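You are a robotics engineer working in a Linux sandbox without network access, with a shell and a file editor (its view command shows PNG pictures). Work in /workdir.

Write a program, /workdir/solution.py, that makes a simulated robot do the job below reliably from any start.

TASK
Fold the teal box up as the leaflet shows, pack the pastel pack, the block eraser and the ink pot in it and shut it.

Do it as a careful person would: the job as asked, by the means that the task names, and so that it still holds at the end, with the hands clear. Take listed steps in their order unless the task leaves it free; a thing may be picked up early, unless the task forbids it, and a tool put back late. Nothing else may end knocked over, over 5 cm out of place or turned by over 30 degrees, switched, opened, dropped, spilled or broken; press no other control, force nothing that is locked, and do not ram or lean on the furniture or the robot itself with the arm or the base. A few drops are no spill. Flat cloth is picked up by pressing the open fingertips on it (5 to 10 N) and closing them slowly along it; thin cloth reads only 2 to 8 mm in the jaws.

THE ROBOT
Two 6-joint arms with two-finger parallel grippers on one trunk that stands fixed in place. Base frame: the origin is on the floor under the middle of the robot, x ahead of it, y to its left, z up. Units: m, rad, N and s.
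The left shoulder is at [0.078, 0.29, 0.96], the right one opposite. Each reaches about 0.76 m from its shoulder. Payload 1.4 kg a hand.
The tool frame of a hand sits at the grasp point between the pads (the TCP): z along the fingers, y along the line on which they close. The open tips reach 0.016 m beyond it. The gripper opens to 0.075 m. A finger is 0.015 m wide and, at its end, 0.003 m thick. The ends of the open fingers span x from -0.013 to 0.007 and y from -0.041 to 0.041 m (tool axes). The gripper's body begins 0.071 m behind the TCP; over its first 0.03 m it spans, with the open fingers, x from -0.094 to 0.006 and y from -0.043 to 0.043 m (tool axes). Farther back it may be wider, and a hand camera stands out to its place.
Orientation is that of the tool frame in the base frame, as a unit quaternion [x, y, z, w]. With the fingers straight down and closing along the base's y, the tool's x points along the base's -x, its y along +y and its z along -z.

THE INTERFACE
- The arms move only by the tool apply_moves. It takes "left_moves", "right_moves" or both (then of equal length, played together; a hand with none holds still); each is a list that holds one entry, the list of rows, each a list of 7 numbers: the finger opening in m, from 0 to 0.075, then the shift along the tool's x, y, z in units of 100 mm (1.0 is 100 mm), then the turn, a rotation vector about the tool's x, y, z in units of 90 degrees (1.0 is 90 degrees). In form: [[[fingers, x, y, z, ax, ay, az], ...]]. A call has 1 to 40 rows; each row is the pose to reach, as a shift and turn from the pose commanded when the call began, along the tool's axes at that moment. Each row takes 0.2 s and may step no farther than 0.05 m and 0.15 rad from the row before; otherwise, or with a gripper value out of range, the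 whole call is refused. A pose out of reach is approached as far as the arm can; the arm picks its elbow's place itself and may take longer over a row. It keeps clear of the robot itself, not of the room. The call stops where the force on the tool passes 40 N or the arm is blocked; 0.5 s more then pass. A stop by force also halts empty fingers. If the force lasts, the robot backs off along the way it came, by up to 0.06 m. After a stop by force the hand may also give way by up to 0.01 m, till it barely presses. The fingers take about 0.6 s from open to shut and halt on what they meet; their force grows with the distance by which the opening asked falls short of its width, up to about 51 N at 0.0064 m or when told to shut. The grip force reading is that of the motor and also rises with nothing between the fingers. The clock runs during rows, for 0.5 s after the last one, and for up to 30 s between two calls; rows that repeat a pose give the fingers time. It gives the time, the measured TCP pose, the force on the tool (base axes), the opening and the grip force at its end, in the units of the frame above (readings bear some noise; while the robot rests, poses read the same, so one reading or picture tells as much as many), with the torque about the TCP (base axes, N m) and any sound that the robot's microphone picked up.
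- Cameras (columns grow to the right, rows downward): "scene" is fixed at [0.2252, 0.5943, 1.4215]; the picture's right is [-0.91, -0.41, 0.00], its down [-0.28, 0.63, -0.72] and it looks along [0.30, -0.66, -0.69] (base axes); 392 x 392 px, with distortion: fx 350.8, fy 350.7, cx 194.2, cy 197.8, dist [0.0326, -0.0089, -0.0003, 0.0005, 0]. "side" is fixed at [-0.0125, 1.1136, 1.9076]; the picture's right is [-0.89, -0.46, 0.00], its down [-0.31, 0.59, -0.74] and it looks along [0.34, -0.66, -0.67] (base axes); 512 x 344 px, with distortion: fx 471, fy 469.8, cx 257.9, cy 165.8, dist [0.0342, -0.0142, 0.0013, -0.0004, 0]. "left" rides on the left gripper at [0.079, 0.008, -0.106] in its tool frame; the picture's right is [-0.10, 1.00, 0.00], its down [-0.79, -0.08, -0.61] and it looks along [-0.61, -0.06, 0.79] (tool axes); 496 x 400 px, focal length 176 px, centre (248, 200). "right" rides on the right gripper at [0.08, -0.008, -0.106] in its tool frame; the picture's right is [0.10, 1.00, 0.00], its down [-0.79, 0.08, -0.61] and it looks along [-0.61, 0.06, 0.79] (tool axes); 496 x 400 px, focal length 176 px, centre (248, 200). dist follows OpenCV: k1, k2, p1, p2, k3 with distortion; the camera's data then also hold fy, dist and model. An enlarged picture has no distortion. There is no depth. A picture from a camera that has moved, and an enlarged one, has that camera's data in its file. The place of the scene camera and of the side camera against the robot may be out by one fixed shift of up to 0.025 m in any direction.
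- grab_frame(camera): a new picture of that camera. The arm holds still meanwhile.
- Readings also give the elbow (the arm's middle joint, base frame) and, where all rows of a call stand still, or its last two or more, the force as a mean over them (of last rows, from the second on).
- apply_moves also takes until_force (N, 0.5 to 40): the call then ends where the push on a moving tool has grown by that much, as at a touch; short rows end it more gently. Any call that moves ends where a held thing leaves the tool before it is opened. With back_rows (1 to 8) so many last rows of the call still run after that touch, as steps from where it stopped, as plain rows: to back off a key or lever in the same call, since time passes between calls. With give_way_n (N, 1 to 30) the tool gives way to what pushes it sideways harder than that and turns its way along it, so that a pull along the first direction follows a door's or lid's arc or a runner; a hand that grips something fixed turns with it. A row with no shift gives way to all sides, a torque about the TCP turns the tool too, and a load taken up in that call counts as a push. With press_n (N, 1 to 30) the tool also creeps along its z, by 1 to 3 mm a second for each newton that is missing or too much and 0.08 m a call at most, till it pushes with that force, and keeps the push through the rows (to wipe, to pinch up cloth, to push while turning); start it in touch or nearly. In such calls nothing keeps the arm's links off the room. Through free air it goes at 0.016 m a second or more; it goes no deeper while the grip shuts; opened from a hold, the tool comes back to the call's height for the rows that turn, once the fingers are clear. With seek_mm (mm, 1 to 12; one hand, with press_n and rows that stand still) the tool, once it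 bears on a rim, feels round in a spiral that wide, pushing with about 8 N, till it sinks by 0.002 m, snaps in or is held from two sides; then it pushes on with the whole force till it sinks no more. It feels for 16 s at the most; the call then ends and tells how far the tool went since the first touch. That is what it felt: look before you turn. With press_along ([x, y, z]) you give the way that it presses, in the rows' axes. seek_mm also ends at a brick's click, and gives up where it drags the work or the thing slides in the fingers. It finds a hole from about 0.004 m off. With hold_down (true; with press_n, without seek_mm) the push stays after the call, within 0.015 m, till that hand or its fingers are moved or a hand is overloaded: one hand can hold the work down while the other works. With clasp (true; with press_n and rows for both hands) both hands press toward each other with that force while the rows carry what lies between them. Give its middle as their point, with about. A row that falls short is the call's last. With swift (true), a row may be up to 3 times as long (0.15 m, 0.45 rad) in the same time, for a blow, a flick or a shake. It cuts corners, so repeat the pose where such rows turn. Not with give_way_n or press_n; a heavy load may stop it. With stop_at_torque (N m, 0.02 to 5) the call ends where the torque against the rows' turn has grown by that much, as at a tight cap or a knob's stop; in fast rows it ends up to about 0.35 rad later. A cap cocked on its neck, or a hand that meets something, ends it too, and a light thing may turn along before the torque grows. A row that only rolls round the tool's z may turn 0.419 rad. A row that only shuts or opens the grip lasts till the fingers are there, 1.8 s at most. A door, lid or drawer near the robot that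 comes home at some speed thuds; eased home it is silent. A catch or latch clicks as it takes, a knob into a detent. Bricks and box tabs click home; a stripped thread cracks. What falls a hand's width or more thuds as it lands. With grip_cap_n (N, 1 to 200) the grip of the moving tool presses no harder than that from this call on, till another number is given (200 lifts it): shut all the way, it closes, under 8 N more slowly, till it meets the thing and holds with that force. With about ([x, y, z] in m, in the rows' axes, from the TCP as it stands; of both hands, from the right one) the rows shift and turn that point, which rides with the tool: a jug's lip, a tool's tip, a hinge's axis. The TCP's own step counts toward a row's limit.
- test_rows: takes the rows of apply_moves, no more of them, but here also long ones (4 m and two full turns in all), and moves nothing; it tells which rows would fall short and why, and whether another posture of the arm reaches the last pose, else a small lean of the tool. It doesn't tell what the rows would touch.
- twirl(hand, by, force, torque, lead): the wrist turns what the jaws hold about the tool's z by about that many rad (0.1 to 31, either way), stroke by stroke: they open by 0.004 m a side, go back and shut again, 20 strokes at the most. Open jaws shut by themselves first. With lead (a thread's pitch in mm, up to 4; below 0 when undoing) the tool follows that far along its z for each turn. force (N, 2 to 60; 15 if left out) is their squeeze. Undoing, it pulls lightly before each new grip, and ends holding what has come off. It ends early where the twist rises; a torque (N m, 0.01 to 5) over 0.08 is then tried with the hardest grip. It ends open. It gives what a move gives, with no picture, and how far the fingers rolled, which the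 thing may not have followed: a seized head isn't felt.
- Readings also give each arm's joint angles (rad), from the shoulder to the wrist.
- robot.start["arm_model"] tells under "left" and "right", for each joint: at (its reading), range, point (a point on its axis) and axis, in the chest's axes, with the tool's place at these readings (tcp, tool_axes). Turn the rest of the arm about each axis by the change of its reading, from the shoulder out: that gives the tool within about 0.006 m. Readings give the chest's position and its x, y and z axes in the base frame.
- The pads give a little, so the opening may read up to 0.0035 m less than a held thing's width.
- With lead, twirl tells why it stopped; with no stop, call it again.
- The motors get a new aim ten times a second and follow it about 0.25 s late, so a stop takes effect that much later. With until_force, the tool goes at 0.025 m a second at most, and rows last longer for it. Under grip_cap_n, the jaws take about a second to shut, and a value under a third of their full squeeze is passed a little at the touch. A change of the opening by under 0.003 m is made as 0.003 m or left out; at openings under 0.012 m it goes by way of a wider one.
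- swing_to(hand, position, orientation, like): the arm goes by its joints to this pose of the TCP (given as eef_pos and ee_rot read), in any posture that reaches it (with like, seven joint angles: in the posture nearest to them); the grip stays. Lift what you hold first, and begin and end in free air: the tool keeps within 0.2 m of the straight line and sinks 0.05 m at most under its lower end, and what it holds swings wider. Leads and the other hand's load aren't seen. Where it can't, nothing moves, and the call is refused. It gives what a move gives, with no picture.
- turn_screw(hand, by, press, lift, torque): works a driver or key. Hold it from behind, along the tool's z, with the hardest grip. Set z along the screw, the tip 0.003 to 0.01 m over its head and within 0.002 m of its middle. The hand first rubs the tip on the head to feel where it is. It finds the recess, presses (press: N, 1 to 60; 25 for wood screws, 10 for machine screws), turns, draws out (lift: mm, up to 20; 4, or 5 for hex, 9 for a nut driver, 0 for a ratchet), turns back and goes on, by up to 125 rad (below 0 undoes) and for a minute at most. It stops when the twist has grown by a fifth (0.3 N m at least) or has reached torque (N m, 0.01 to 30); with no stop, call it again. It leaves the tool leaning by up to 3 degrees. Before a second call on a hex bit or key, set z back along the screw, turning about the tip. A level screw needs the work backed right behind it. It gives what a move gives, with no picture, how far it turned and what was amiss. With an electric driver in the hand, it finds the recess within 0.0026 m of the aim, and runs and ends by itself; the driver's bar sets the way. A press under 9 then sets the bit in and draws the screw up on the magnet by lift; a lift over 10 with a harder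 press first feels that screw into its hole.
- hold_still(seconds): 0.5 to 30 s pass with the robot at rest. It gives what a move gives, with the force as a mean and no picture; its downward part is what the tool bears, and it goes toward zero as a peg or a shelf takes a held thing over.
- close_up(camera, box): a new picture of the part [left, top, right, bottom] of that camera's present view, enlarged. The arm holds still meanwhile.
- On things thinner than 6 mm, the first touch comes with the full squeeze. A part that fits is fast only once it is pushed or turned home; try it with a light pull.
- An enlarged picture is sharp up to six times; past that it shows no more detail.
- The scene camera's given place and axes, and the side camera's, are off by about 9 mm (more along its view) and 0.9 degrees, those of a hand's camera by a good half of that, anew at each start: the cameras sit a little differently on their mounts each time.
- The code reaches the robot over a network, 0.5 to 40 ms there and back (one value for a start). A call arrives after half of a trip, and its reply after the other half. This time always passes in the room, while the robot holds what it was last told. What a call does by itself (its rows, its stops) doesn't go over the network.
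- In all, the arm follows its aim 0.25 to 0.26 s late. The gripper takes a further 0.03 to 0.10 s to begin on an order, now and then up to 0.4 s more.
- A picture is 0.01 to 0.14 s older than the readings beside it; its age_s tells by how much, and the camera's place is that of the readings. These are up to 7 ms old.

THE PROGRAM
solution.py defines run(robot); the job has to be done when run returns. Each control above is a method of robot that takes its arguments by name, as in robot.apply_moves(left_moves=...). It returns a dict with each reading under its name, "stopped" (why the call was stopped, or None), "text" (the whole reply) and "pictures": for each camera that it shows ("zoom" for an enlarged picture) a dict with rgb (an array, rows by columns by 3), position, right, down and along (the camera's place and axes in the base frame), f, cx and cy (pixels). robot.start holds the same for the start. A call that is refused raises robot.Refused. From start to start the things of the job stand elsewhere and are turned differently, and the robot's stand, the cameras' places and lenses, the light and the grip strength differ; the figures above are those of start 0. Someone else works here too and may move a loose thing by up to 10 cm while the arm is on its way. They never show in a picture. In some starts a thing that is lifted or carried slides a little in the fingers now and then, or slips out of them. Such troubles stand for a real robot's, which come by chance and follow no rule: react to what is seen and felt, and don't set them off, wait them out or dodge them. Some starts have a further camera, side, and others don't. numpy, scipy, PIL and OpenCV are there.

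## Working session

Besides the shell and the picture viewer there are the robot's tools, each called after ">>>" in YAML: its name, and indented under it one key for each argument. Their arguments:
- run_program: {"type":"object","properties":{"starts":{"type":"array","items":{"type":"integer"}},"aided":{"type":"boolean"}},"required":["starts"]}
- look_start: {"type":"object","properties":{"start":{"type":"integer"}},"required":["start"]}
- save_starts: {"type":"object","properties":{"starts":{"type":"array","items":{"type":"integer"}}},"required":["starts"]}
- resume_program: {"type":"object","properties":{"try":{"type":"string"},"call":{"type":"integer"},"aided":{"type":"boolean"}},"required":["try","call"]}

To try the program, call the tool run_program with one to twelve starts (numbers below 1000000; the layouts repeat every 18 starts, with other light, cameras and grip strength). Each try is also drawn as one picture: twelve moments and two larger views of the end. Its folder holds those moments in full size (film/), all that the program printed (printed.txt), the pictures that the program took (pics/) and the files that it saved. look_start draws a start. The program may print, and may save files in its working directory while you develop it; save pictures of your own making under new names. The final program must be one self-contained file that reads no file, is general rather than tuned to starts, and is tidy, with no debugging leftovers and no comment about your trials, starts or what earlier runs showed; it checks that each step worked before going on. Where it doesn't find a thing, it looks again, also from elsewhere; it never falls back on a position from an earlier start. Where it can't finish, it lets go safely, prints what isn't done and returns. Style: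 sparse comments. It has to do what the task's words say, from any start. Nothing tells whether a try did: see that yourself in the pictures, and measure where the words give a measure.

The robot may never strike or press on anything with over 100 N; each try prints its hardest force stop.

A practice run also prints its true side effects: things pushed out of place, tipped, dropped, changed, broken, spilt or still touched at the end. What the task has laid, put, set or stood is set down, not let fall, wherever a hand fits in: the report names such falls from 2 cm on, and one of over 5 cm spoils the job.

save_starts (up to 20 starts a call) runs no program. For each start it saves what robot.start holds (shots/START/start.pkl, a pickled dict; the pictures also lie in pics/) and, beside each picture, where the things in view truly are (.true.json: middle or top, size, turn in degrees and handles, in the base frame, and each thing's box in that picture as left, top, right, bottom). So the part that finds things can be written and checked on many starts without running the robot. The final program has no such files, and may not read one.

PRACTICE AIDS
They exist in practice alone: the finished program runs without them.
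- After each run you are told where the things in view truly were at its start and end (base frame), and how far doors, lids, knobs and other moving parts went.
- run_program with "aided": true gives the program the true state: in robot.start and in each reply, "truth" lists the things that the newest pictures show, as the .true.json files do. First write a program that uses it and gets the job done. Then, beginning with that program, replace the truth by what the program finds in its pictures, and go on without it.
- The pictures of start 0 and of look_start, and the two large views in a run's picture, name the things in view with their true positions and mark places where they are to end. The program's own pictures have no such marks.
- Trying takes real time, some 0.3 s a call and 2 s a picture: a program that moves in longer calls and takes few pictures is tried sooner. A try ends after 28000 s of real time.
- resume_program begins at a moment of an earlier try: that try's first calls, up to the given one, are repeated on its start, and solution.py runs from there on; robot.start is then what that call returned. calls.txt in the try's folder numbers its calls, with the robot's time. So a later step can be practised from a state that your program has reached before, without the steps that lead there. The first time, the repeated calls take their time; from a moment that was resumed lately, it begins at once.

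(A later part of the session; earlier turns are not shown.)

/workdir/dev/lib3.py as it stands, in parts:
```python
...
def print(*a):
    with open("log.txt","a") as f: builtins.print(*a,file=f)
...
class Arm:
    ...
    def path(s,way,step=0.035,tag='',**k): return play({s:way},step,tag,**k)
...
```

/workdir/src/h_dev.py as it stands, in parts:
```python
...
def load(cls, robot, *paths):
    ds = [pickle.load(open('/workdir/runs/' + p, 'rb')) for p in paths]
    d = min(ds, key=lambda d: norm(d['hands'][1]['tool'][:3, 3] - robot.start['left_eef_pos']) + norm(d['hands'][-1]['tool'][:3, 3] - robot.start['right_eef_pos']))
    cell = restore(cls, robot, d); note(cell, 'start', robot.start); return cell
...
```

```bash
cd /workdir; cat src/e_job.py
```

```text
# ---------------------------------------------------------------- the job

ROLL = ['front', 'top', 'inner']


def first(plans):
    for plan in plans:
        return plan
    raise Trouble('no hand reaches')


class Job(Cell):

    def begin(self):
        views = {hand: View(self.robot.start['pictures'][hand.name]) for hand in self.hands.values()}
        for hand, view in views.items():
            self.calibrate(hand, view)
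        left, right = views
        if not self.search(left, views[left]):
            raise Trouble('the blank was not found')
        self.accept(self.fit(right, views[right]))
        for hand in views:
            self.anchor(hand, hand.parked())

    def let_go(self):
        for hand in sorted(self.hands.values(), key=lambda hand: norm(hand.push)):
            if hand.adrift:
                self.anchor(hand, hand.q)
            if norm(hand.aim - hand.parked()) > 0.3:
                self.withdraw(hand, max(hand.opening, 0.012), 0.03)
                hand.park()

    def survey(self):
        """Finds the box anew from high above."""
        self.let_go()
        for s, x, y in (1, 0.3, 0.15), (-1, 0.32, -0.05), (1, 0.4, 0.2):
            hand = self.hands[s]
            hand.go(dict(q=hand.overhead(x, y), gap=0.075))
            found = self.search(hand, self.picture(hand.name))
            hand.park()
            if found:
                return
        raise Trouble('the box was not found')

    def achieve(self, what, done, step, tries=6):
        """Repeats a step until the box shows that it worked."""
        for _ in range(tries):
            if done():
                return
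            try:
                step()
            except Trouble as trouble:
                say('!! %s: %s' % (what, trouble))  #D
                self.survey()
        if not done():
            raise Trouble(what + ' failed')

    def angle(self, name):
        return self.angles.get(name, 0)

    @property
    def ahead(self):
        """1 where the lid points away from the robot, else -1."""
        return 1 if np.cos(self.state[3]) > 0 else -1

    def facing(self, pitch=0, yaw=0):
        """Fingers down and square to the box, then rolled by yaw and tipped away from the robot by pitch."""
        return turn(V, -pitch * self.ahead) @ turn(UP, yaw + 90 * (1 - self.ahead)) @ DOWN

    def hold(self, hand, spot, away, push, yaw=0):
        """Presses the box down at a spot with shut fingertips, leaning out of the other hand's way."""
        if norm(hand.push - push) < 1 and norm(hand.at - spot) < 0.015:
            return
        self.hands[-hand.side].park()
        hand.finger = 0
        options = (turn(np.cross(UP, away), 22) @ self.facing(pitch, yaw) for pitch in range(0, 50, 5))
        R = first(R for R in options if hand.reaches([(spot + 0.025 * UP, R), (spot, R)], margin=0.2))
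        hand.go(*hand.route(spot + 0.025 * UP, R, 0))
        hand.settle(0.003)
        self.look(hand)
        hand.go(dict(p=spot, R=R, pace=0.012), dict(push=push * UP), dict(push=push))
        say('hold', hand)  #D

    def swing(self, hand, R, pivot, axis, out, course, thrust=0):
        """Leads a fingertip round a hinge through (angle, radius, force); with thrust it bears on a panel's edge."""
        def polar(p):
            arm = p - pivot
            return wrap(bearing(arm @ out, arm @ np.cross(axis, out)) - 90) + 90, norm(np.cross(arm, axis))

        edge = polar(hand.at)[1]
        for i, (to, radius, force) in enumerate(course):
            for _ in range(4):
                bias = hand.catch_up(turn(axis, polar(hand.at)[0]) @ out if thrust else None)
                (start, inner), before, stops = polar(hand.goal[0]), hand.push, []
                count = int(abs(to - start) / 4) + 1
                for t in np.arange(1, count + 1) / count:
                    e = turn(axis, start + t * (to - start)) @ out
                    push = force * np.cross(axis, e) - thrust * e
                    stops.append(dict(p=pivot + e * (edge if thrust else inner + t * (radius - inner)), R=R,
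                                      bias=bias, push=push if i and not thrust else before + t * (push - before)))
                hand.go(*stops)
                angle, r = polar(hand.at)
                say('swing %.0f: %.0f r%.0f' % (to, angle, r * 1e3), hand) if D.verbose else 0  #D
                if thrust and (abs(r - edge) > 0.005 or angle > to + 20):
                    return
                if angle > to - (2 if i == len(course) - 1 and not thrust else 7):
                    break

    def fold_up(self, s, part):
        """Lifts a flat side or wing by its edge; once it stands off the table, gets under it and bends it well over."""
        name, out, axis = SIDES[s] + part, s * V, s * U
        worker, holder = self.hands[s * self.ahead], self.hands[-s * self.ahead]
        u, v, width, last = (0, 0.1015, 0.0435, 131) if part == 'side' else (0.165, 0.097, 0.0345, 165)
        pivot, now, radius = vec(u, s * v, HALF), self.angle(name), width - 0.0105
        self.hold(holder, vec(u, -s * 0.04, 2 * HALF), -out, 5 * out - 22 * UP)
        worker.finger = worker.side
        places = [pivot + vec(0, s * v, w) for v, w in ((0.06, 0), (0.06, 0.06), (-0.03, 0.02), (0, 0.06))]
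        lean, thrust = D.trial() if now < 7 else (20, 0)
        options = (turn(axis, -lean) @ self.facing(pitch) for pitch in range(0, 50, 5))
        R = first(R for R in options if worker.reaches([(p, R) for p in places], 0.04, 0.2))
        log('lift', lean, thrust, 'pitch %.0f' % np.degrees(np.arcsin(R[0, 2])))  #D
        if now < 7:
            edge = pivot + width * out - HALF * UP
            worker.go(*worker.route(edge + 0.01 * out + 0.02 * UP, R, 0.04, worker.side))
            worker.settle()
            self.look(worker)
            self.expect(name, 12, 0, 70)
            worker.go(dict(p=edge + 0.008 * out, R=R, pace=0.01), dict(push=-5 * UP, rows=2),
                      dict(p=edge - 0.004 * out, pace=0.004), dict(push=-5 * UP - thrust * out, rows=3),
                      dict(push=-thrust * out))
            say('edge', worker) if D.verbose else 0  #D
            self.swing(worker, R, pivot, axis, out, [(10, 0, 3.5), (22, 0, 5), (34, 0, 4), (44, 0, 4)], thrust)
            worker.go(dict(push=ZERO), dict(EASE, p=pivot + (width + 0.007) * out + 0.055 * UP, pace=0.01))
        else:
            start = max(0, now - 35)
            self.expect(name, 0.58 * last, 0, 110)
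            worker.go(*worker.route(pivot + (width + 0.016) * out + 0.04 * UP, R, 0.04, worker.side),
                      dict(p=pivot + turn(axis, start) @ out * (width + 0.013), push=-2 * UP * (start == 0), pace=0.015),
                      dict(p=pivot + turn(axis, start) @ out * (radius + 0.003), pace=0.006), dict(push=-2.5 * out))
            course = [(angle, radius, 2.5) for angle in (35, 75, 110, last - 6, last) if angle > start + 15]
            self.swing(worker, R, pivot, axis, out, course)
            say('over', worker)  #D
            self.call('hold_still', seconds=12)
            worker.go(EASE, dict(p=pivot + 0.02 * out + 0.055 * UP, pace=0.01))
        self.look(holder)

    def grasp(self, name, spot, along, flip, tilt, angles):
        """The pose of fingertips that reach along a panel to a spot on it, one on each face."""
        T = self.blank.frames({**self.angles, **angles})[name]
        y, z = flip * T[:3, 2], T[:3, :3] @ along
        return apply(T, spot), np.c_[np.cross(y, z), y, z] @ turn(V, tilt)

    def straddle(self, hand, pose, gap, depth=0.035):
        """Brings the open fingers over a panel's edge. pose() gives their place from the newest estimate."""
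        hand.go(*hand.route(*backed(pose(), depth), gap))
        hand.settle()
        self.look(hand)
        hand.go(*trail([backed(pose(), depth), pose()], pace=0.012))
        hand.settle()

    def withdraw(self, hand, gap=0.025, depth=0.04):
        hand.go(dict(EASE, gap=gap, grip=None, rows=3), dict(p=backed(hand.goal, depth)[0], pace=0.015), grip_cap_n=200)

    def shift(self, s, x, y, yaw):
        """Takes the box by a raised side and slides it to a place in the base frame."""
        name, hand = SIDES[s] + 'side', self.hands[s * self.ahead]

        def pose(flip, tilt):
            return self.grasp(name, vec(0, s * 0.127, 0), -s * V, flip, tilt, {})

        def moved(p, R):
            T = np.linalg.inv(self.box()) @ self.box(vec(x, y, self.state[2], np.radians(yaw)))
            return apply(T, p) + 0.002 * UP, T[:3, :3] @ R

        hand.finger = 0
        way = first((flip, tilt) for tilt in (0, -12, -24, -36) for flip in SIDES if hand.reaches(
            [backed(pose(flip, tilt)), pose(flip, tilt), moved(*pose(flip, tilt))], margin=0.15))
        self.hands[-hand.side].park()
        self.straddle(hand, lambda: pose(*way), 0.03)
        hand.go(dict(gap=0.003, grip=0, rows=3))
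        p, R, _ = hand.place(hand.q, 0)
        hand.go(*trail([moved(p, R)], pace=0.015))
        hand.settle()
        T = self.box() @ frame(*hand.place(hand.q, 0)[1::-1]) @ np.linalg.inv(frame(R, p))
        self.state[[0, 1, 3]] = *T[:2, 3], np.radians(bearing(*T[:2, 0]))
        self.unsettle(0.005, 2)
        if self.angle('front') < 80:
            self.expect(name, self.angle(name), 60, 100)
        self.withdraw(hand)
        self.look(hand)

    def fold_ear(self, s, e):
        """One stroke: takes an ear loosely between the fingers and rolls it in."""
        side, name = SIDES[s] + 'side', SIDES[s] + ('front ear' if e < 0 else 'back ear')
        worker, now = self.hands[s * self.ahead], self.angle(name)
        self.hold(self.hands[-s * self.ahead], vec(-0.01, -s * 0.045, 2 * HALF), -s * V, -20 * UP)
        worker.finger = 0

        def pose(angle, slope, flip, tilt):
            depth = 0.126 - 0.004 * (angle - now) / 150
            spot = vec(e * (0.09 if flip * s * e < 0 else 0.097), s * depth, 0)
            return self.grasp(name, spot, -s * V, flip, tilt, {side: slope, name: angle})

        def start(course, way):
            return pose(now, self.angles[side], *way[1:])[0], pose(course[0], *way)[1]

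        def plans():
            for last, tilt in itertools.product((150, 125, 100, 75, 55), (0, -12, 12)):
                for lead, flip in itertools.product((0, 20, 40), SIDES):
                    course, way = np.linspace(now + lead, last, 7), (80, flip, tilt)
                    poses = [backed(start(course, way)), start(course, way)] + [pose(a, *way) for a in course]
                    if last > now * 1.8 + 15 and worker.reaches(poses, margin=0.14):
                        yield course, way

        course, way = first(plans())
        log('plan', name, ints(course[[0, -1]]), way)  #D
        self.straddle(worker, lambda: start(course, way), 0.036)
        self.expect(name, 0.57 * course[-1], 0, 120)
        self.expect(side, 79, 60, 95)
        self.unsettle(0.003, 2)
        worker.go(*trail([pose(course[0], *way)], gap=0.0045, rows=5), *trail((pose(a, *way) for a in course[1:]), pace=0.008))
        say('rolled', worker)  #D
        self.call('hold_still', seconds=8 if course[-1] > 140 else 1)
        back = np.linspace(course[-1], max(course[0], self.angles[name]), 4)[1:]
        worker.go(*trail((pose(a, *way) for a in back), pace=0.01))
        self.withdraw(worker, 0.02)
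        self.look(worker)

    def rock(self, e):
        """Breaks the front (-1) or back (1) crease: tips the box by a side so that the table bends it."""
        name, hinge = 'front' if e < 0 else 'back', vec(e * 0.064, 0, 0)

        def pose(s, tilt, angle=0, slide=0):
            p, R = self.grasp(SIDES[s] + 'side', vec(-0.012, s * 0.121, 0), -s * V, -s, tilt, {})
            tip = turn(V, e * angle)
            return hinge + tip @ (p - hinge) + (slide * U + 0.003 * UP) * angle / 60, tip @ R

        def plans():
            leans = (8, 0) if e < 0 else (-30, -36)
            for last, slide, s, tilt in itertools.product((62, 54, 46), (0, 0.03, 0.06, 0.09), SIDES, leans):
                hand, course = self.hands[s], np.linspace(0, last, 6)
                hand.finger = 0
                if hand.reaches([backed(pose(s, tilt))] + [pose(s, tilt, a, -e * slide) for a in course], margin=0.14):
                    yield hand, (s, tilt), course, -e * slide

        hand, way, course, slide = first(plans())
        log('plan rock', way, course[-1], slide)  #D
        self.hands[-hand.side].park()
        self.straddle(hand, lambda: pose(*way), 0.03)
        hand.go(dict(gap=0.003, grip=0, rows=3))
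        stops = trail((pose(*way, a, slide) for a in course), pace=0.01)
        self.expect(name, 0.45 * course[-1], 0, 60)
        self.unsettle(0.005, 2)
        hand.go(*stops[1:])
        say('rocked', hand)  #D
        self.call('hold_still', seconds=5)
        hand.go(*stops[-2::-1])
        self.withdraw(hand)
        self.look(hand)

    def clamp(self):
        """Holds the box by its right side, which then stands upright as a stop for the front wall."""
        hand, push = self.hands[-1], 2.5 * V - 15 * UP

        def pose(tilt):
            return self.grasp('right side', vec(0.012, -0.121, 0), V, 1, tilt, {'right side': 90})

        if norm(hand.push - push) > 1:
            hand.finger = 0
            tilt = first(t for t in (0, -10, -20) if hand.reaches([backed(pose(t)), pose(t)], margin=0.14))
            self.hands[1].park()
            self.straddle(hand, lambda: pose(tilt), 0.045)
            hand.go(dict(gap=0.003, grip=0, rows=4), dict(push=push))
            self.angles['right side'], self.leeway['right side'] = 90, 6
            self.unsettle(0.003, 1)
            say('clamp', hand)  #D

    def shove(self, hand, points, force, slack=0.004, **more):
        """Leads the working point along a path against a force, and leans harder while it trails."""
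        path = np.array([hand.goal[0], *points])
        ways = np.diff(path, axis=0) / (norm(np.diff(path, axis=0))[:, None] + 1e-9)
        bias = hand.catch_up(gain=0.5)
        hand.go(*(dict(p=p, push=force * way, bias=bias, pace=0.008, **more) for p, way in zip(points, ways)))
        for _ in range(3):
            say('  shove', hand) if D.verbose else 0  #D
            if (path[-1] - hand.at) @ ways[-1] < slack:
                return True
            hand.go(dict(bias=hand.catch_up(), push=hand.push + ways[-1]))
        return (path[-1] - hand.at) @ ways[-1] < 2 * slack

    def rim(self, **angles):
        """Where a finger bears on the inner wall's outer face."""
        return apply(self.blank.frames({**self.angles, **angles})['inner'], vec(-0.146, 0.06, -HALF))

    def push_front(self, finger, gap):
        """Gets one finger of the left hand before the slanting front wall and pushes it upright."""
        hand, R, blade = self.hands[1], self.facing(0, -90), 0.004 * (finger > 0)
        self.clamp()
        out = turn(V, max(0, sum(map(self.angle, ROLL)) - 90)) @ -U
        hand.go(*hand.route(self.rim() + 0.018 * out + 0.03 * UP, R, gap, finger))
        hand.settle()
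        self.look(hand)
        path = [self.rim(front=a) + blade * out for a in np.linspace(self.angle('front'), 90, 6)]
        self.expect('front', 50, 0, 95)
        hand.go(dict(p=path[0] + 0.016 * out, R=R, pace=0.012), dict(p=path[0] + 0.006 * out, pace=0.006))
        self.shove(hand, path[1:], 2.5, R=turn(U, -16 * (finger > 0)) @ R, gap=0.07 if out[2] > 0.5 else gap)
        return hand

    def raise_front(self):
        hand = self.push_front(-1, 0.06)
        self.call('hold_still', seconds=4)
        hand.go(dict(EASE, p=self.rim(front=55), pace=0.01), dict(p=self.rim(front=55) + 0.03 * UP, pace=0.01))
        self.look(hand)

    def roll_front(self):
        """Rolls the inner wall over the ears with the far finger and pinches it shut, low down so that it slides."""
        hand, done = self.push_front(1, 0), self.angle('top') + self.angle('inner')
        self.expect('top', 50, 0, 60)
        self.expect('inner', 55, 0, 68)
        for top, inner, force, gap in ((15, 10, 6, 0), (45, 8, 5, 0.04), (80, 8, 4, 0.065), (90, 22, 8, 0.06),
                                       (90, 45, 7, 0.036)):
            if top + inner > min(done, 130):
                self.shove(hand, [self.rim(front=90, top=top, inner=inner) - 0.003 * U], force, gap=gap)
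                say('roll %d %d' % (top, inner), hand) if D.verbose else 0  #D
        if hand.at[2] > 0.034:
            raise Trouble('the inner wall does not go down')
        hand.go(dict(EASE, p=vec(-0.041, 0.06, 0.012), gap=0.028, pace=0.004, push=-2 * UP))
        for _ in range(3):
            say('low', hand)  #D
            hand.go(dict(EASE, p=vec(-0.047, 0.06, 0.007), gap=0.02, grip=None, pace=0.004),
                    dict(p=vec(-0.056, 0.06, 0.008), gap=0.0094, grip=0, rows=4), dict(rows=4))
            say('pinch', hand)  #D
            if hand.opening < 0.0115:
                break
        self.lock_front(hand, self.hands[-1])

    def lock_front(self, hand, other):
        """One hand keeps the fold shut, the other presses its tabs into the floor."""
        spot, clicks = vec(-0.061, -0.07, 0.048), self.clicks
        hand.go(dict(push=-3 * UP, rows=4), grip_cap_n=8)
        self.withdraw(other, 0.02, 0.045)
        other.go(dict(p=spot + 0.02 * UP, R=turn(U, 18) @ self.facing(), gap=0, pace=0.02))
        other.settle(0.002)
        other.go(dict(p=spot, pace=0.005), dict(push=-20 * UP), dict(rows=3))
        say('press', other, hand)  #D
        for _ in range(3):
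            hand.go(dict(gap=0.014, grip=None, rows=4), dict(gap=0.0094, grip=0, rows=5), grip_cap_n=200)
            say('again', other, hand)  #D
            if self.clicks >= clicks + 2:
                break
        hand.finger = 0
        other.go(EASE, dict(p=spot + 0.03 * UP))
        other.park()
        self.unsettle(0.004, 2)
        self.withdraw(hand, 0.07, 0.09)
        if self.clicks > clicks:
            self.locked()
        self.expect('front', self.angle('front'), 35, 93)
        self.look(hand)
        if self.angle('front') > 83:
            self.locked()

    def locked(self):
        for name in ROLL + [n + part for n in SIDES.values() for part in ('side', 'front ear')]:
            self.angles[name] = 89.3
            self.leeway.pop(name, None)
            self.unsure.pop(name, None)

    def fold_front(self):
        if self.angle('front') < 20:
            self.rock(-1)
        elif sum(map(self.angle, ROLL)) < 42:
            self.raise_front()
        else:
            self.roll_front()

    def pin_down(self):
        self.hold(self.hands[-1], vec(-0.034, -0.058, 2 * HALF), -V, -20 * UP, 90)

    def raise_back(self):
        """Lifts the lid by its left wing, held so lightly that it turns between the fingers."""
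        hand, course = self.hands[1], np.linspace(self.angle('back'), 90, 8)

        def pose(angle, pitch):
            T = self.blank.frames({**self.angles, 'back': angle, 'left wing': 90})['left wing']
            return apply(T, vec(0.165, 0.113, 0)), self.facing(pitch)

        def poses(start, end):
            return [pose(*step) for step in zip(course, np.linspace(start, end, 8))]

        self.pin_down()
        hand.finger = 0
        way = first(way for way in itertools.product((5, 15, 25), (56, 50, 44))
                    if hand.reaches([backed(poses(*way)[0])] + poses(*way), margin=0.14))
        log('plan back', way)  #D
        self.straddle(hand, lambda: poses(*way)[0], 0.036)
        hand.go(dict(gap=0.003, grip=0, rows=6), grip_cap_n=10)
        self.expect('back', 50, 0, 65)
        stops = trail(poses(*way), pace=0.012)
        hand.go(*(dict(stop, push=2 * turn(V, -angle) @ UP) for stop, angle in zip(stops[1:], course[1:])))
        say('raised', hand)  #D
        self.call('hold_still', seconds=6)
        hand.go(*(dict(stop, push=ZERO) for stop, angle in zip(stops[::-1], course[::-1]) if angle > 50))
        self.withdraw(hand, 0.036)
        self.look(hand)

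    def fold_flap(self):
        """Takes the flap between the fingers and rolls it in while the lid sinks back."""
        hand, now = self.hands[1], self.angle('flap')

        def pose(tilt, back, lid, flap):
            return self.grasp('flap', vec(0.2385, 0.015, 0), -U, -1, tilt, dict(back=back, lid=lid, flap=flap))

        def start(tilt, lead):
            back, lid = self.angle('back'), self.angle('lid')
            return pose(tilt, back, lid, self.angle('flap'))[0], pose(tilt, back, lid, now + lead)[1]

        def course(lead, last):
            return np.linspace((self.angle('back'), self.angle('lid'), now + lead), (12, 0, last), 8)

        def plans():
            for lead, last, tilt in itertools.product(range(0, 50, 5), (153, 147, 140), (-12, -25)):
                poses = [backed(start(tilt, lead)), start(tilt, lead)] + [pose(tilt, *a) for a in course(lead, last)]
                if hand.reaches(poses, margin=0.14):
                    yield tilt, lead, last

        hand.finger = 0
        tilt, lead, last = first(plans())
        log('plan flap', tilt, lead, last)  #D
        self.hands[-1].park()
        self.straddle(hand, lambda: start(tilt, lead), 0.045)
        poses = [pose(tilt, *a) for a in course(lead, last)]
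        self.expect('back', 30, 0, 70)
        self.expect('lid', 8, 0, 40)
        self.expect('flap', 0.57 * last, 0, 110)
        self.unsettle(0.01, 3)
        hand.go(dict(gap=0.003, grip=0, rows=4))
        say('forked', hand)  #D
        hand.go(*trail(poses, pace=0.01, push=-2 * UP))
        say('rolled', hand)  #D
        self.call('hold_still', seconds=12)
        hand.go(*trail((pose(tilt, *a) for a in np.linspace((12, 0, last), (30, 8, 0.57 * last), 4)), pace=0.012))
        self.withdraw(hand, 0.03, 0.06)
        self.look(hand)

    def shut_lid(self):
        """Pulls the lid over with the far finger and presses it down."""
        hand, now = self.hands[1], self.angle('back')

        def pose(back, lid, pitch):
            R, T = turn(U, -10) @ self.facing(pitch, -90), self.blank.frames({'back': back, 'lid': lid})['lid']
            corner = apply(T, vec(0.2265, 0.04, -HALF))
            return corner + 0.012 * (R[:, 2] if back + lid < 90 + pitch else -T[:3, 0]), R

        def way(pitch):
            return [pose(back, self.angle('lid'), pitch) for back in np.linspace(now, 90, 6)]

        self.pin_down()
        hand.finger = 1
        pitch = first(p for p in range(0, 40, 5) if hand.reaches(way(p), 0.07, 0.14))
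        p, R = way(pitch)[0]
        hand.go(*hand.route(p + 0.015 * U + 0.04 * UP, R, 0.07, 1))
        hand.settle()
        self.look(hand)
        now = self.angle('back')
        path = [p for p, _ in way(pitch)]
        self.expect('back', 90, 30, 92)
        self.expect('lid', 90, 0, 92)
        hand.go(dict(p=path[0] + 0.015 * U, R=R, pace=0.012))
        self.shove(hand, path, 1)
        say('upright', hand)  #D
        self.shove(hand, [pose(90, lid, 0)[0] for lid in (12, 24)], 2.5, R=pose(90, 0, 0)[1])
        say('broken', hand)  #D
        self.shove(hand, [pose(90, 32, 0)[0]], 1.5)
        say('32', hand)  #D
        self.withdraw(self.hands[-1], 0, 0.05)
        self.hands[-1].park()
        say('free', hand)  #D
        for lid in 40, 48, 56, 66, 74, 82, 90:
            hand.go(dict(p=pose(90, lid, 0)[0], pace=0.005, push=turn(V, -lid) @ -U * 1.2))
            say('lid %d' % lid, hand)  #D
        for force in 4, 8, 14:
            hand.go(dict(push=-force * UP, rows=3))
            say('press %d' % force, hand)  #D
        hand.go(dict(EASE, rows=3), dict(p=hand.goal[0] + 0.05 * UP, pace=0.005))
        say('off', hand)  #D

    def fold_sides(self):
        for s, n in SIDES.items():
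            self.achieve(f'folding up the {n}side', lambda: self.angle(n + 'side') > 72, lambda: self.fold_up(s, 'side'), 8)

    def fold_ears(self):
        for s, (e, ear) in itertools.product((-1, 1), ((1, 'back ear'), (-1, 'front ear'))):
            name = SIDES[s] + ear
            self.achieve(f'folding in the {name}', lambda: self.angle(name) > 76, lambda: self.fold_ear(s, e))


    def fold_wings(self):
        for s, n in SIDES.items():
            self.achieve(f'folding in the {n}wing', lambda: self.angle(n + 'wing') > 84, lambda: self.fold_up(s, 'wing'), 8)
```

```bash
cd /workdir; cat src/h_dev.py; ls dev; cat dev/x5.py; ls runs | tail -8; cat runs/038_start0/log.txt | tail -40; ls runs/038_start0
```

```text
import pickle, time
np.set_printoptions(precision=3, suppress=True, linewidth=200)
class D: n = 0; ang = {}; said = {}; things = {}; box = None; t = 0; keep = True; verbose = False; trial = lambda: (10, 11)
def log(*a):
    with open('log.txt', 'a') as f: print(*a, file=f)
NAMES = {'front wall': 'front', 'wall top': 'top', 'inner wall': 'inner', 'back wall': 'back', 'lid flap': 'flap', 'left lid wing': 'left wing', 'right lid wing': 'right wing'}
def short(k): return ''.join(w[0] for w in k.split()).upper() if ' ' in k else k
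def ints(x): return ','.join('%d' % round(v) for v in x)
def mm(x): return ints(np.array(x) * 1e3)
KNOWN = ('t:', 'left_', 'right_', 'chest', 'left joints', 'right joints', 'truth', 'stops so')
def note(cell, control, r):
    D.n += control != 'start'; D.t = r.get('t', D.t)
    for t in r.get('truth', []):
        n = t['name']; D.things[n] = t
        if n == 'teal box': D.box = t
        elif 'now' in t: D.ang[NAMES.get(n[9:], n[9:])] = t['now']
    if control in ('apply_moves', 'hold_still', 'swing_to'):
        for l in r['text'].split('\n'):
            if l.strip() and not l.startswith(KNOWN): log('   >>', D.n, l[:220])
def changes():
    out = []
    if D.box:
        b = (*D.box['centre'][:2], wrap(D.box['yaw'] + 90), D.box['tilt'])
        o = D.said.get('box')
        if o is None or (abs(np.subtract(b, o)) > [0.0015, 0.0015, 0.5, 0.5]).any(): out.append('box %.3f %.3f %.0f t%.0f' % b); D.said['box'] = b
    for k, a in D.ang.items():
        if abs(a - D.said.get(k, 0)) > 1: out.append('%s %.0f' % (short(k), a)); D.said[k] = a
    return ' '.join(out)
def say(tag, *hands):
    log(D.n, tag, ' '.join('%s@%s e%s f%s g%.0f' % (h.name[0], mm(h.at), mm(h.at - h.goal[0]), ints(h.feel()), h.opening * 1e3) for h in hands), '|', changes())
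def seen(cell, hand, view):
    if D.keep: pickle.dump(dict(state=snapshot(cell), hand=hand.side, rgb=view.rgb, f=view.focal, c=view.centre, truth=dict(D.ang)), open('look_%03d.pkl' % D.n, 'wb'))
def overlay(cell, hand, view, fit, k=2):
    im = cv2.resize(view.rgb[..., ::-1].copy(), None, fx=k, fy=k, interpolation=cv2.INTER_CUBIC)
    _, _, P, W = cell.blank.outline(cell.camera(hand, fit['x']), fit['angles'], view.focal); u, n, off, usable, found = view.edges(P, W, 3)
    for p, a, b, o in zip(u, usable, found, off):
        if abs(p).max() < 2000: cv2.circle(im, tuple(np.round(((p + 0.5) * k - 0.5) * 16).astype(int).tolist()), 20, (0, 255, 255) if b and abs(o) < 1.5 else (0, 0, 255) if a else (255, 0, 255), -1, cv2.LINE_AA, 4)
    return im
def report(cell, hand, view, fit, *more):
    cv2.imwrite('fit_%03d.jpg' % D.n, overlay(cell, hand, view, fit))
    bad = ['%s %.0f(%.0f)' % (short(k), a, D.ang.get(k, np.nan)) for k, a in fit['angles'].items() if not abs(a - D.ang.get(k, -99)) < 2.5]
    log(D.n, 'look', hand.name[0], fit['hits'], '%.2f' % fit['share'], *bad, *more, '|', changes())
def snapshot(cell):
    return dict(cell={k: v for k, v in vars(cell).items() if k not in ('robot', 'hands', 'blank')}, hands={s: {k: v for k, v in vars(h).items() if k != 'cell'} | {'chain': vars(h.chain)} for s, h in cell.hands.items()}, D=dict(n=D.n, ang=D.ang))
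def mark(cell, tag):
    pickle.dump(snapshot(cell), open('state_%s.pkl' % tag, 'wb')); log('MARK', tag, D.n, 't%.0f' % D.t, {short(k): round(v) for k, v in D.ang.items() if abs(v) > 1})
def restore(cls, robot, d):
    cell = cls.__new__(cls); cell.clicks = 0; vars(cell).update(d['cell']); cell.robot, cell.blank, cell.hands = robot, Blank(), {}
    for s, v in d['hands'].items():
        h = cell.hands[s] = Hand.__new__(Hand); vars(h).update(v); h.cell = cell; h.chain = Chain.__new__(Chain); vars(h.chain).update(v['chain'])
    for h in cell.hands.values(): h.looked_from = np.resize(np.r_[h.looked_from, ZERO], 9)
    D.n = d['D']['n']; D.ang = dict(d['D']['ang'])
    return cell
def load(cls, robot, *paths):
    ds = [pickle.load(open('/workdir/runs/' + p, 'rb')) for p in paths]
    d = min(ds, key=lambda d: norm(d['hands'][1]['tool'][:3, 3] - robot.start['left_eef_pos']) + norm(d['hands'][-1]['tool'][:3, 3] - robot.start['right_eef_pos']))
    cell = restore(cls, robot, d); note(cell, 'start', robot.start); return cell
def guarded(main):
    def run(robot):
        try: main(robot)
        except Trouble as e: log('TROUBLE', e, D.n, changes())
        except Exception:
            import traceback; log(traceback.format_exc()[-900:])
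    return run
b.sh
e1.py
e10.py
e11.py
e12.py
e13.py
e14.py
e15.py
e16.py
e17.py
e2.py
e3.py
e4.py
e5.py
e6.py
e7.py
e8.py
e9.py
lib0.py
lib1.py
lib2.py
lib3.py
mont.py
p2.py
p3.py
prim.py
show.sh
vis.py
x1.py
x2.py
x3.py
x4.py
x5.py
def main(robot):
    j = load(Job, robot, '037_start0/state_front.pkl')
    j.locked()
    D.verbose = True
    trials = iter([(10, 11), (10, 11), (18, 11), (10, 15), (18, 15), (4, 14), (24, 13), (10, 11), (10, 11), (10, 11)] * 2)
    D.trial = lambda: next(trials)
    for s in -1, 1:
        j.achieve('wing', lambda: j.angle(SIDES[s] + 'wing') > 84, lambda: j.fold_up(s, 'wing'), 10)
    D.verbose = False
    for h in j.hands.values(): h.park()
    mark(j, 'wings')
    j.raise_back()
    mark(j, 'lid')
    j.fold_flap()
    mark(j, 'flap')
    j.shut_lid()
    j.let_go()
    j.call('hold_still', seconds=10)
    mark(j, 'shut')
031_start0
032_start0
033_start0
034_start0
035_start0
036_start0
037_start0
038_start0
247 swing 159: 155 r22 r@166,-77,11 e1,-2,1 f0,4,-5 g40 | RW 154
248 swing 165: 165 r23 r@166,-75,7 e1,-1,0 f0,4,-4 g40 | RW 167
248 over r@166,-75,7 e1,-1,0 f0,4,-4 g40 | 
251 look l 120 0.79 RBE 88(84) top 89(80) inner 89(99) | RW 103
  settle r 11.8 -6,31,-74,13,1,0 1,1,-1,0,1,1
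  settle r 5.6 -3,-12,36,-11,-2,0 -1,1,-1,1,1,1
  settle r 1.9 -2,-9,18,-4,-2,-1 -1,-1,1,-1,1,1
256 look r 134 0.83 RBE 88(84) top 89(80) inner 89(99) | box 0.357 0.118 3 t0
257 hold r@160,-37,-5 e-5,3,-8 f0,4,-20 g0 | 
lift 10 15 pitch 0
  settle l 4.4 -6,1,-4,-7,2,-2 1,1,1,-1,-1,1
  settle l 2.5 -3,-1,-1,6,3,-2 -1,1,-1,-1,-1,1
260 look l 119 0.86 RBE 88(84) top 89(80) inner 89(99) | 
261 edge l@165,123,-2 e0,-5,-2 f0,-14,1 g41 | 
262 swing 10: 14 r23 l@165,119,7 e0,-3,1 f1,-15,2 g41 | box 0.358 0.117 2 t0 LW 13
263 swing 22: 14 r22 l@166,119,7 e1,-2,-4 f0,-15,1 g41 | 
264 swing 22: 14 r22 l@165,119,7 e0,-2,-4 f0,-15,1 g41 | 
265 swing 22: 18 r22 l@165,118,8 e0,-2,-3 f-1,-15,1 g41 | LW 16
266 swing 34: 32 r23 l@165,116,14 e0,-2,-2 f-1,-14,-3 g41 | LW 25
267 swing 44: 52 r23 l@165,111,20 e0,-5,0 f0,-13,-5 g40 | LW 20
269 look r 110 0.84 RBE 88(84) top 89(80) inner 89(99) | LW 11
lift 20 0 pitch 0
271 swing 35: 24 r26 l@164,121,12 e-1,4,-3 f0,-2,4 g40 | LW 28
272 swing 35: 26 r26 l@164,120,13 e-1,3,-2 f1,-2,4 g40 | LW 29
273 swing 35: 34 r26 l@165,118,16 e0,2,0 f1,-2,4 g40 | LW 34
274 swing 75: 73 r27 l@165,105,28 e0,2,3 f1,-4,1 g40 | LW 64
275 swing 110: 110 r29 l@165,87,29 e0,-2,5 f0,-3,-2 g40 | LW 97
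276 swing 159: 153 r28 l@165,72,14 e0,-3,4 f0,-2,-4 g40 | LW 142
277 swing 165: 163 r29 l@165,69,10 e0,-4,2 f0,-1,-5 g40 | LW 154
278 swing 165: 176 r29 l@165,68,3 e0,-6,-4 f0,0,-3 g40 | LW 172
278 over l@165,68,3 e0,-6,-4 f0,0,-3 g40 | 
281 look r 110 0.81 RBE 88(84) top 89(80) inner 89(99) | LW 103
MARK wings 283 t552 {'top': 80, 'front': 89, 'inner': 99, 'LFE': 90, 'RFE': 90, 'LS': 89, 'RS': 89, 'LBE': 84, 'RBE': 84, 'LW': 103, 'RW': 103}
287 look r 211 0.84 top 89(80) inner 89(99) | 
288 hold r@-37,-62,1 e-3,-4,-2 f0,0,-20 g0 | 
plan back (5, 56)
291 look l 184 0.92 top 89(80) inner 89(99) | 
294 raised l@40,102,94 e-8,5,-8 f0,-1,0 g3 | box 0.351 0.119 6 t0 back 84 LBE 89 RBE 89 lid 4 LW 88
298 look l 87 0.45 RBE 84(86) top 89(80) inner 89(99) LW 105(90) | box 0.353 0.118 5 t0 back 41 LBE 87 RBE 86 lid 0 LW 90
TROUBLE the box is not seen where it should be 298 
calls.txt
film
film.png
fit_191.jpg
fit_196.jpg
fit_209.jpg
fit_212.jpg
fit_225.jpg
fit_228.jpg
fit_239.jpg
fit_251.jpg
fit_256.jpg
fit_260.jpg
fit_269.jpg
fit_281.jpg
fit_287.jpg
fit_291.jpg
fit_298.jpg
log.txt
look_191.pkl
look_196.pkl
look_209.pkl
look_212.pkl
look_225.pkl
look_228.pkl
look_239.pkl
look_251.pkl
look_256.pkl
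look_260.pkl
look_269.pkl
look_281.pkl
look_287.pkl
look_291.pkl
look_298.pkl
pics
printed.txt
solution.py
state_wings.pkl
```

View /workdir/start0/pics/000_scene.png

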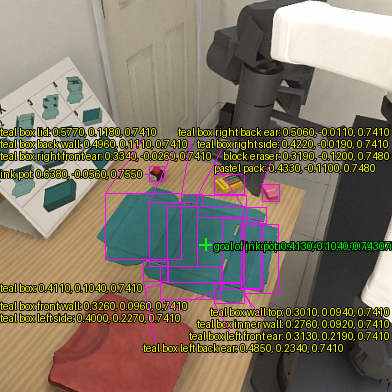

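View /workdir/runs/038_start0/fit_298.jpg

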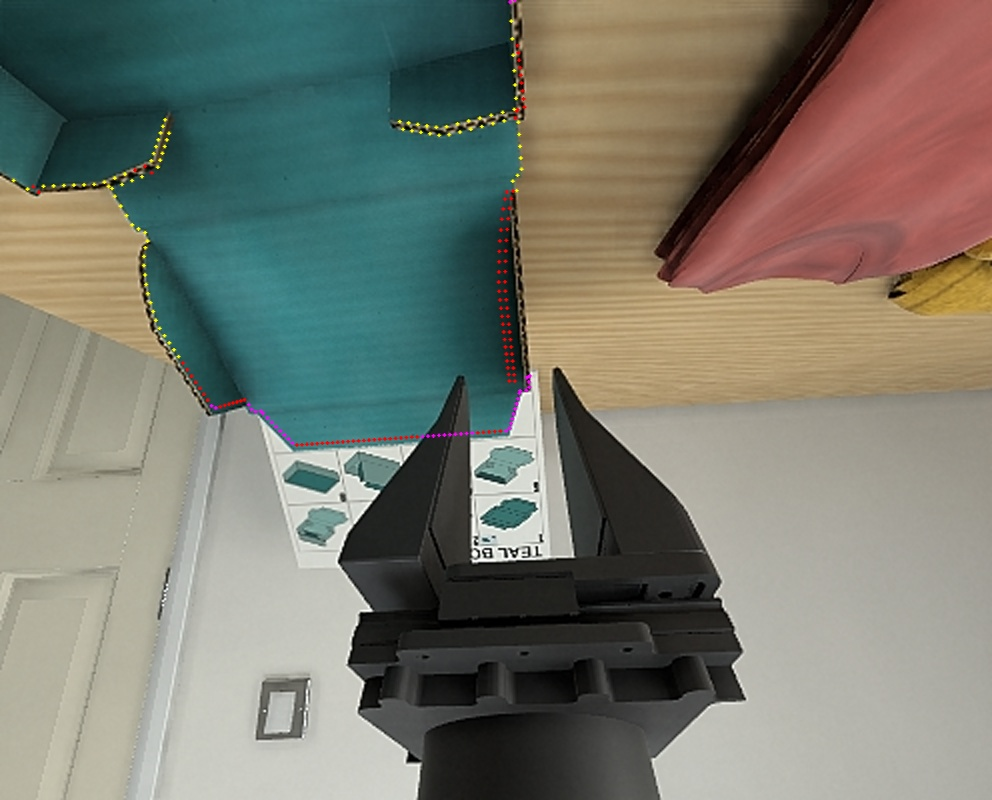

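```bash
cd /workdir; ls pics tmp; cat tmp/p3.py; cat tmp/refit.py; python3 - <<'E'
import json
d=json.load(open('shots/0/pics/000_scene.true.json')) if __import__('os').path.exists('shots/0/pics/000_scene.true.json') else None
print(str(d)[:3000])
E
ls shots/0 shots/0/pics
```

```text
pics:

tmp:
a.png
all_left.png
all_right.png
all_scene.png
all_side.png
b.png
c1.py
cal.pkl
ear.py
ear2.py
kin.py
m.png
o
p1.py
p2.py
p3.py
p4.py
p5.py
p6.py
prof.py
refit.py
t1.py
t2.py
tab.py
tab2.py
top.py
v1.py
v2.py
v3.py
v4.py
v5.py
v6.py
import sys, pickle, time
sys.path.insert(0, '/workdir')
import solution as S
from solution import *
S.log = print
class Stop(Exception): pass
def setup(x, y, **angles):
    j = restore(Job, None, pickle.load(open('/workdir/runs/035_start0/state_roll.pkl', 'rb')))
    j.state[[0, 1, 3]] = x, y, 0
    j.angles.update(top=90, inner=90, **{'left wing': 90, 'right wing': 90}); j.angles.update(angles)
    def straddle(*a, **k): raise Stop
    j.straddle = straddle
    for h in j.hands.values(): h.park = lambda: None
    return j
if __name__ == '__main__':
  for x, y in (0.30, 0.11), (0.345, 0.11), (0.30, 0.03), (0.345, 0.18):
    print('==', x, y)
    for f, a in ('raise_lid', {}), ('raise_lid', dict(back=36)), ('raise_lid', dict(back=50)), ('fold_flap', dict(back=50, lid=13)), ('fold_flap', dict(back=50, lid=0)):
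        t = time.time()
        try: getattr(setup(x, y, **a), f)()
        except Stop: pass
        except Trouble as e: print(f, a, e)
# re-fit saved looks: re.py runs/024_start17/look_006.pkl ...
import sys,pickle,os,time
exec(''.join(open('/workdir/src/'+f).read() for f in('a_math.py','b_model.py','c_arm.py','d_cell.py','h_dev.py')))
fs=[os.path.abspath(f) for f in sys.argv[1:]]; os.chdir('/workdir/tmp/o'); log=print
for f in fs:
    d=pickle.load(open(f,'rb')); c=restore(Cell,None,d['state']); D.ang=d['truth']; D.said=dict(D.ang)
    if not hasattr(c,'leeway'): c.leeway={k:3 for k in c.angles}
    v=View(dict(rgb=d['rgb'],f=d['f'],cx=d['c'][0]+.5,cy=d['c'][1]+.5,right=U,down=V,along=UP,position=ZERO)); h=c.hands[d['hand']]
    if 'ranges' in d: c.unsure=d['ranges'] or {}
    c.picture=lambda n: v; D.keep=False; t=time.time()
    try: c.look(h)
    except Trouble as e: print(e)
    print('   %.1fs'%(time.time()-t), c.state[:4])
{'time_s': 0.0, 'things': [{'name': 'teal box', 'centre': [0.411, 0.104, 0.741], 'size': [0.203, 0.128, 0.003], 'yaw': -85.0, 'tilt': 0, 'foot_top_z': [0.74, 0.743], 'box': [167, 206, 243, 282]}, {'name': 'pastel pack', 'centre': [0.433, -0.11, 0.748], 'size': [0.045, 0.075, 0.017], 'yaw': -36.0, 'tilt': 0, 'foot_top_z': [0.74, 0.757], 'box': [214, 174, 244, 194]}, {'name': 'teal box inside', 'top': [0.413, 0.104, 0.743], 'size': [0.176, 0.091], 'yaw': -85.0}, {'name': 'block eraser', 'centre': [0.319, -0.12, 0.748], 'size': [0.028, 0.05, 0.016], 'yaw': 38.0, 'tilt': 0, 'foot_top_z': [0.74, 0.756], 'box': [262, 184, 279, 201]}, {'name': 'ink pot', 'centre': [0.638, -0.056, 0.755], 'size': [0.034, 0.034, 0.031], 'yaw': 167.0, 'tilt': 0, 'foot_top_z': [0.74, 0.771], 'box': [149, 166, 164, 181]}, {'name': 'teal box wall top', 'centre': [0.301, 0.094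, 0.741], 'moves': 'turns', 'axis': [-0.09, 1.0, 0.0], 'pivot': [0.304, 0.095, 0.741], 'now': -0.0, 'shut_open': [90.0, 0.0], 'box': [241, 223, 262, 288]}, {'name': 'teal box front wall', 'centre': [0.326, 0.096, 0.741], 'moves': 'turns', 'axis': [-0.09, 1.0, 0.0], 'pivot': [0.347, 0.098, 0.741], 'now': -0.0, 'shut_open': [90.0, 0.0], 'box': [222, 218, 260, 289]}, {'name': 'teal box inner wall', 'centre': [0.276, 0.092, 0.741], 'handles': [[0.263, 0.091, 0.741]], 'moves': 'turns', 'axis': [-0.09, 1.0, 0.0], 'pivot': [0.298, 0.094, 0.741], 'now': 0.0, 'shut_open': [90.0, 0.0], 'box': [244, 224, 278, 293]}, {'name': 'teal box left front ear', 'centre': [0.313, 0.219, 0.741], 'handles': [[0.293, 0.208, 0.741]], 'moves': 'turns', 'axis': [-0.09, 1.0, 0.0], 'pivot': [0.34, 0.222, 0.741], 'now': -0.0, 'shut_open': [90.0, 0.0], 'box': [214, 283, 244, 303]}, {'name': 'teal box right front ear', 'centre': [0.334, -0.026, 0.741], 'handles': [[0.313, -0.024, 0.741]], 'moves': 'turns', 'axis': [-0.09, 1.0, 0.0], 'pivot': [0.361, -0.025, 0.741], 'now': -0.0, 'shut_open': [90.0, 0.0], 'box': [243, 207, 266, 223]}, {'name': 'teal box left side', 'centre': [0.4, 0.227, 0.741], 'moves': 'turns', 'axis': [1.0, 0.09, 0.0], 'pivot': [0.402, 0.205, 0.741], 'now': 0.0, 'shut_open': [90.0, 0.0], 'box': [160, 266, 220, 299]}, {'name': 'teal box right side', 'centre': [0.422, -0.019, 0.741], 'moves': 'turns', 'axis': [-1.0, -0.09, 0.0], 'pivot': [0.42, 0.003, 0.741], 'now': 0.0, 'shut_open': [90.0, 0.0], 'box': [197, 195, 246, 217]}, {'name': 'teal box back wall', 'centre': [0.496, 0.111, 0.741], 'moves': 'turns', 'axis': [0.09, -1.0, 0.0], 'pivot': [0.475, 0.11, 0.741], 'now': -0.0, 'shut_open': [90.0, 0.0], 'box': [149, 202, 197, 266]}, {'name': 'teal box left back ear', 'centre': [0.485, 0.234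, 0.741], 'handles': [[0.504, 0.227, 0.741]], 'moves': 'turns', 'axis': [0.09, -1.0, 0.0], 'pivot': [0.461, 0.232, 0.741], 'now': 0.0, 'shut_open': [90.0, 0.0], 'box': [143, 261, 168, 281]}, {'name': 'teal box right back ear', 'centre': [0.506, -0.011, 0.741], 'handles': [[0.524, -0.005, 0.741]], 'moves': 'turns', 'axis': [0.09, -1.0, 0.0
shots/0:
pics
start.pkl

shots/0/pics:
000_left.json
000_left.png
000_left.true.json
000_right.json
000_right.png
000_right.true.json
000_scene.json
000_scene.png
000_scene.true.json
000_side.json
000_side.png
000_side.true.json
```

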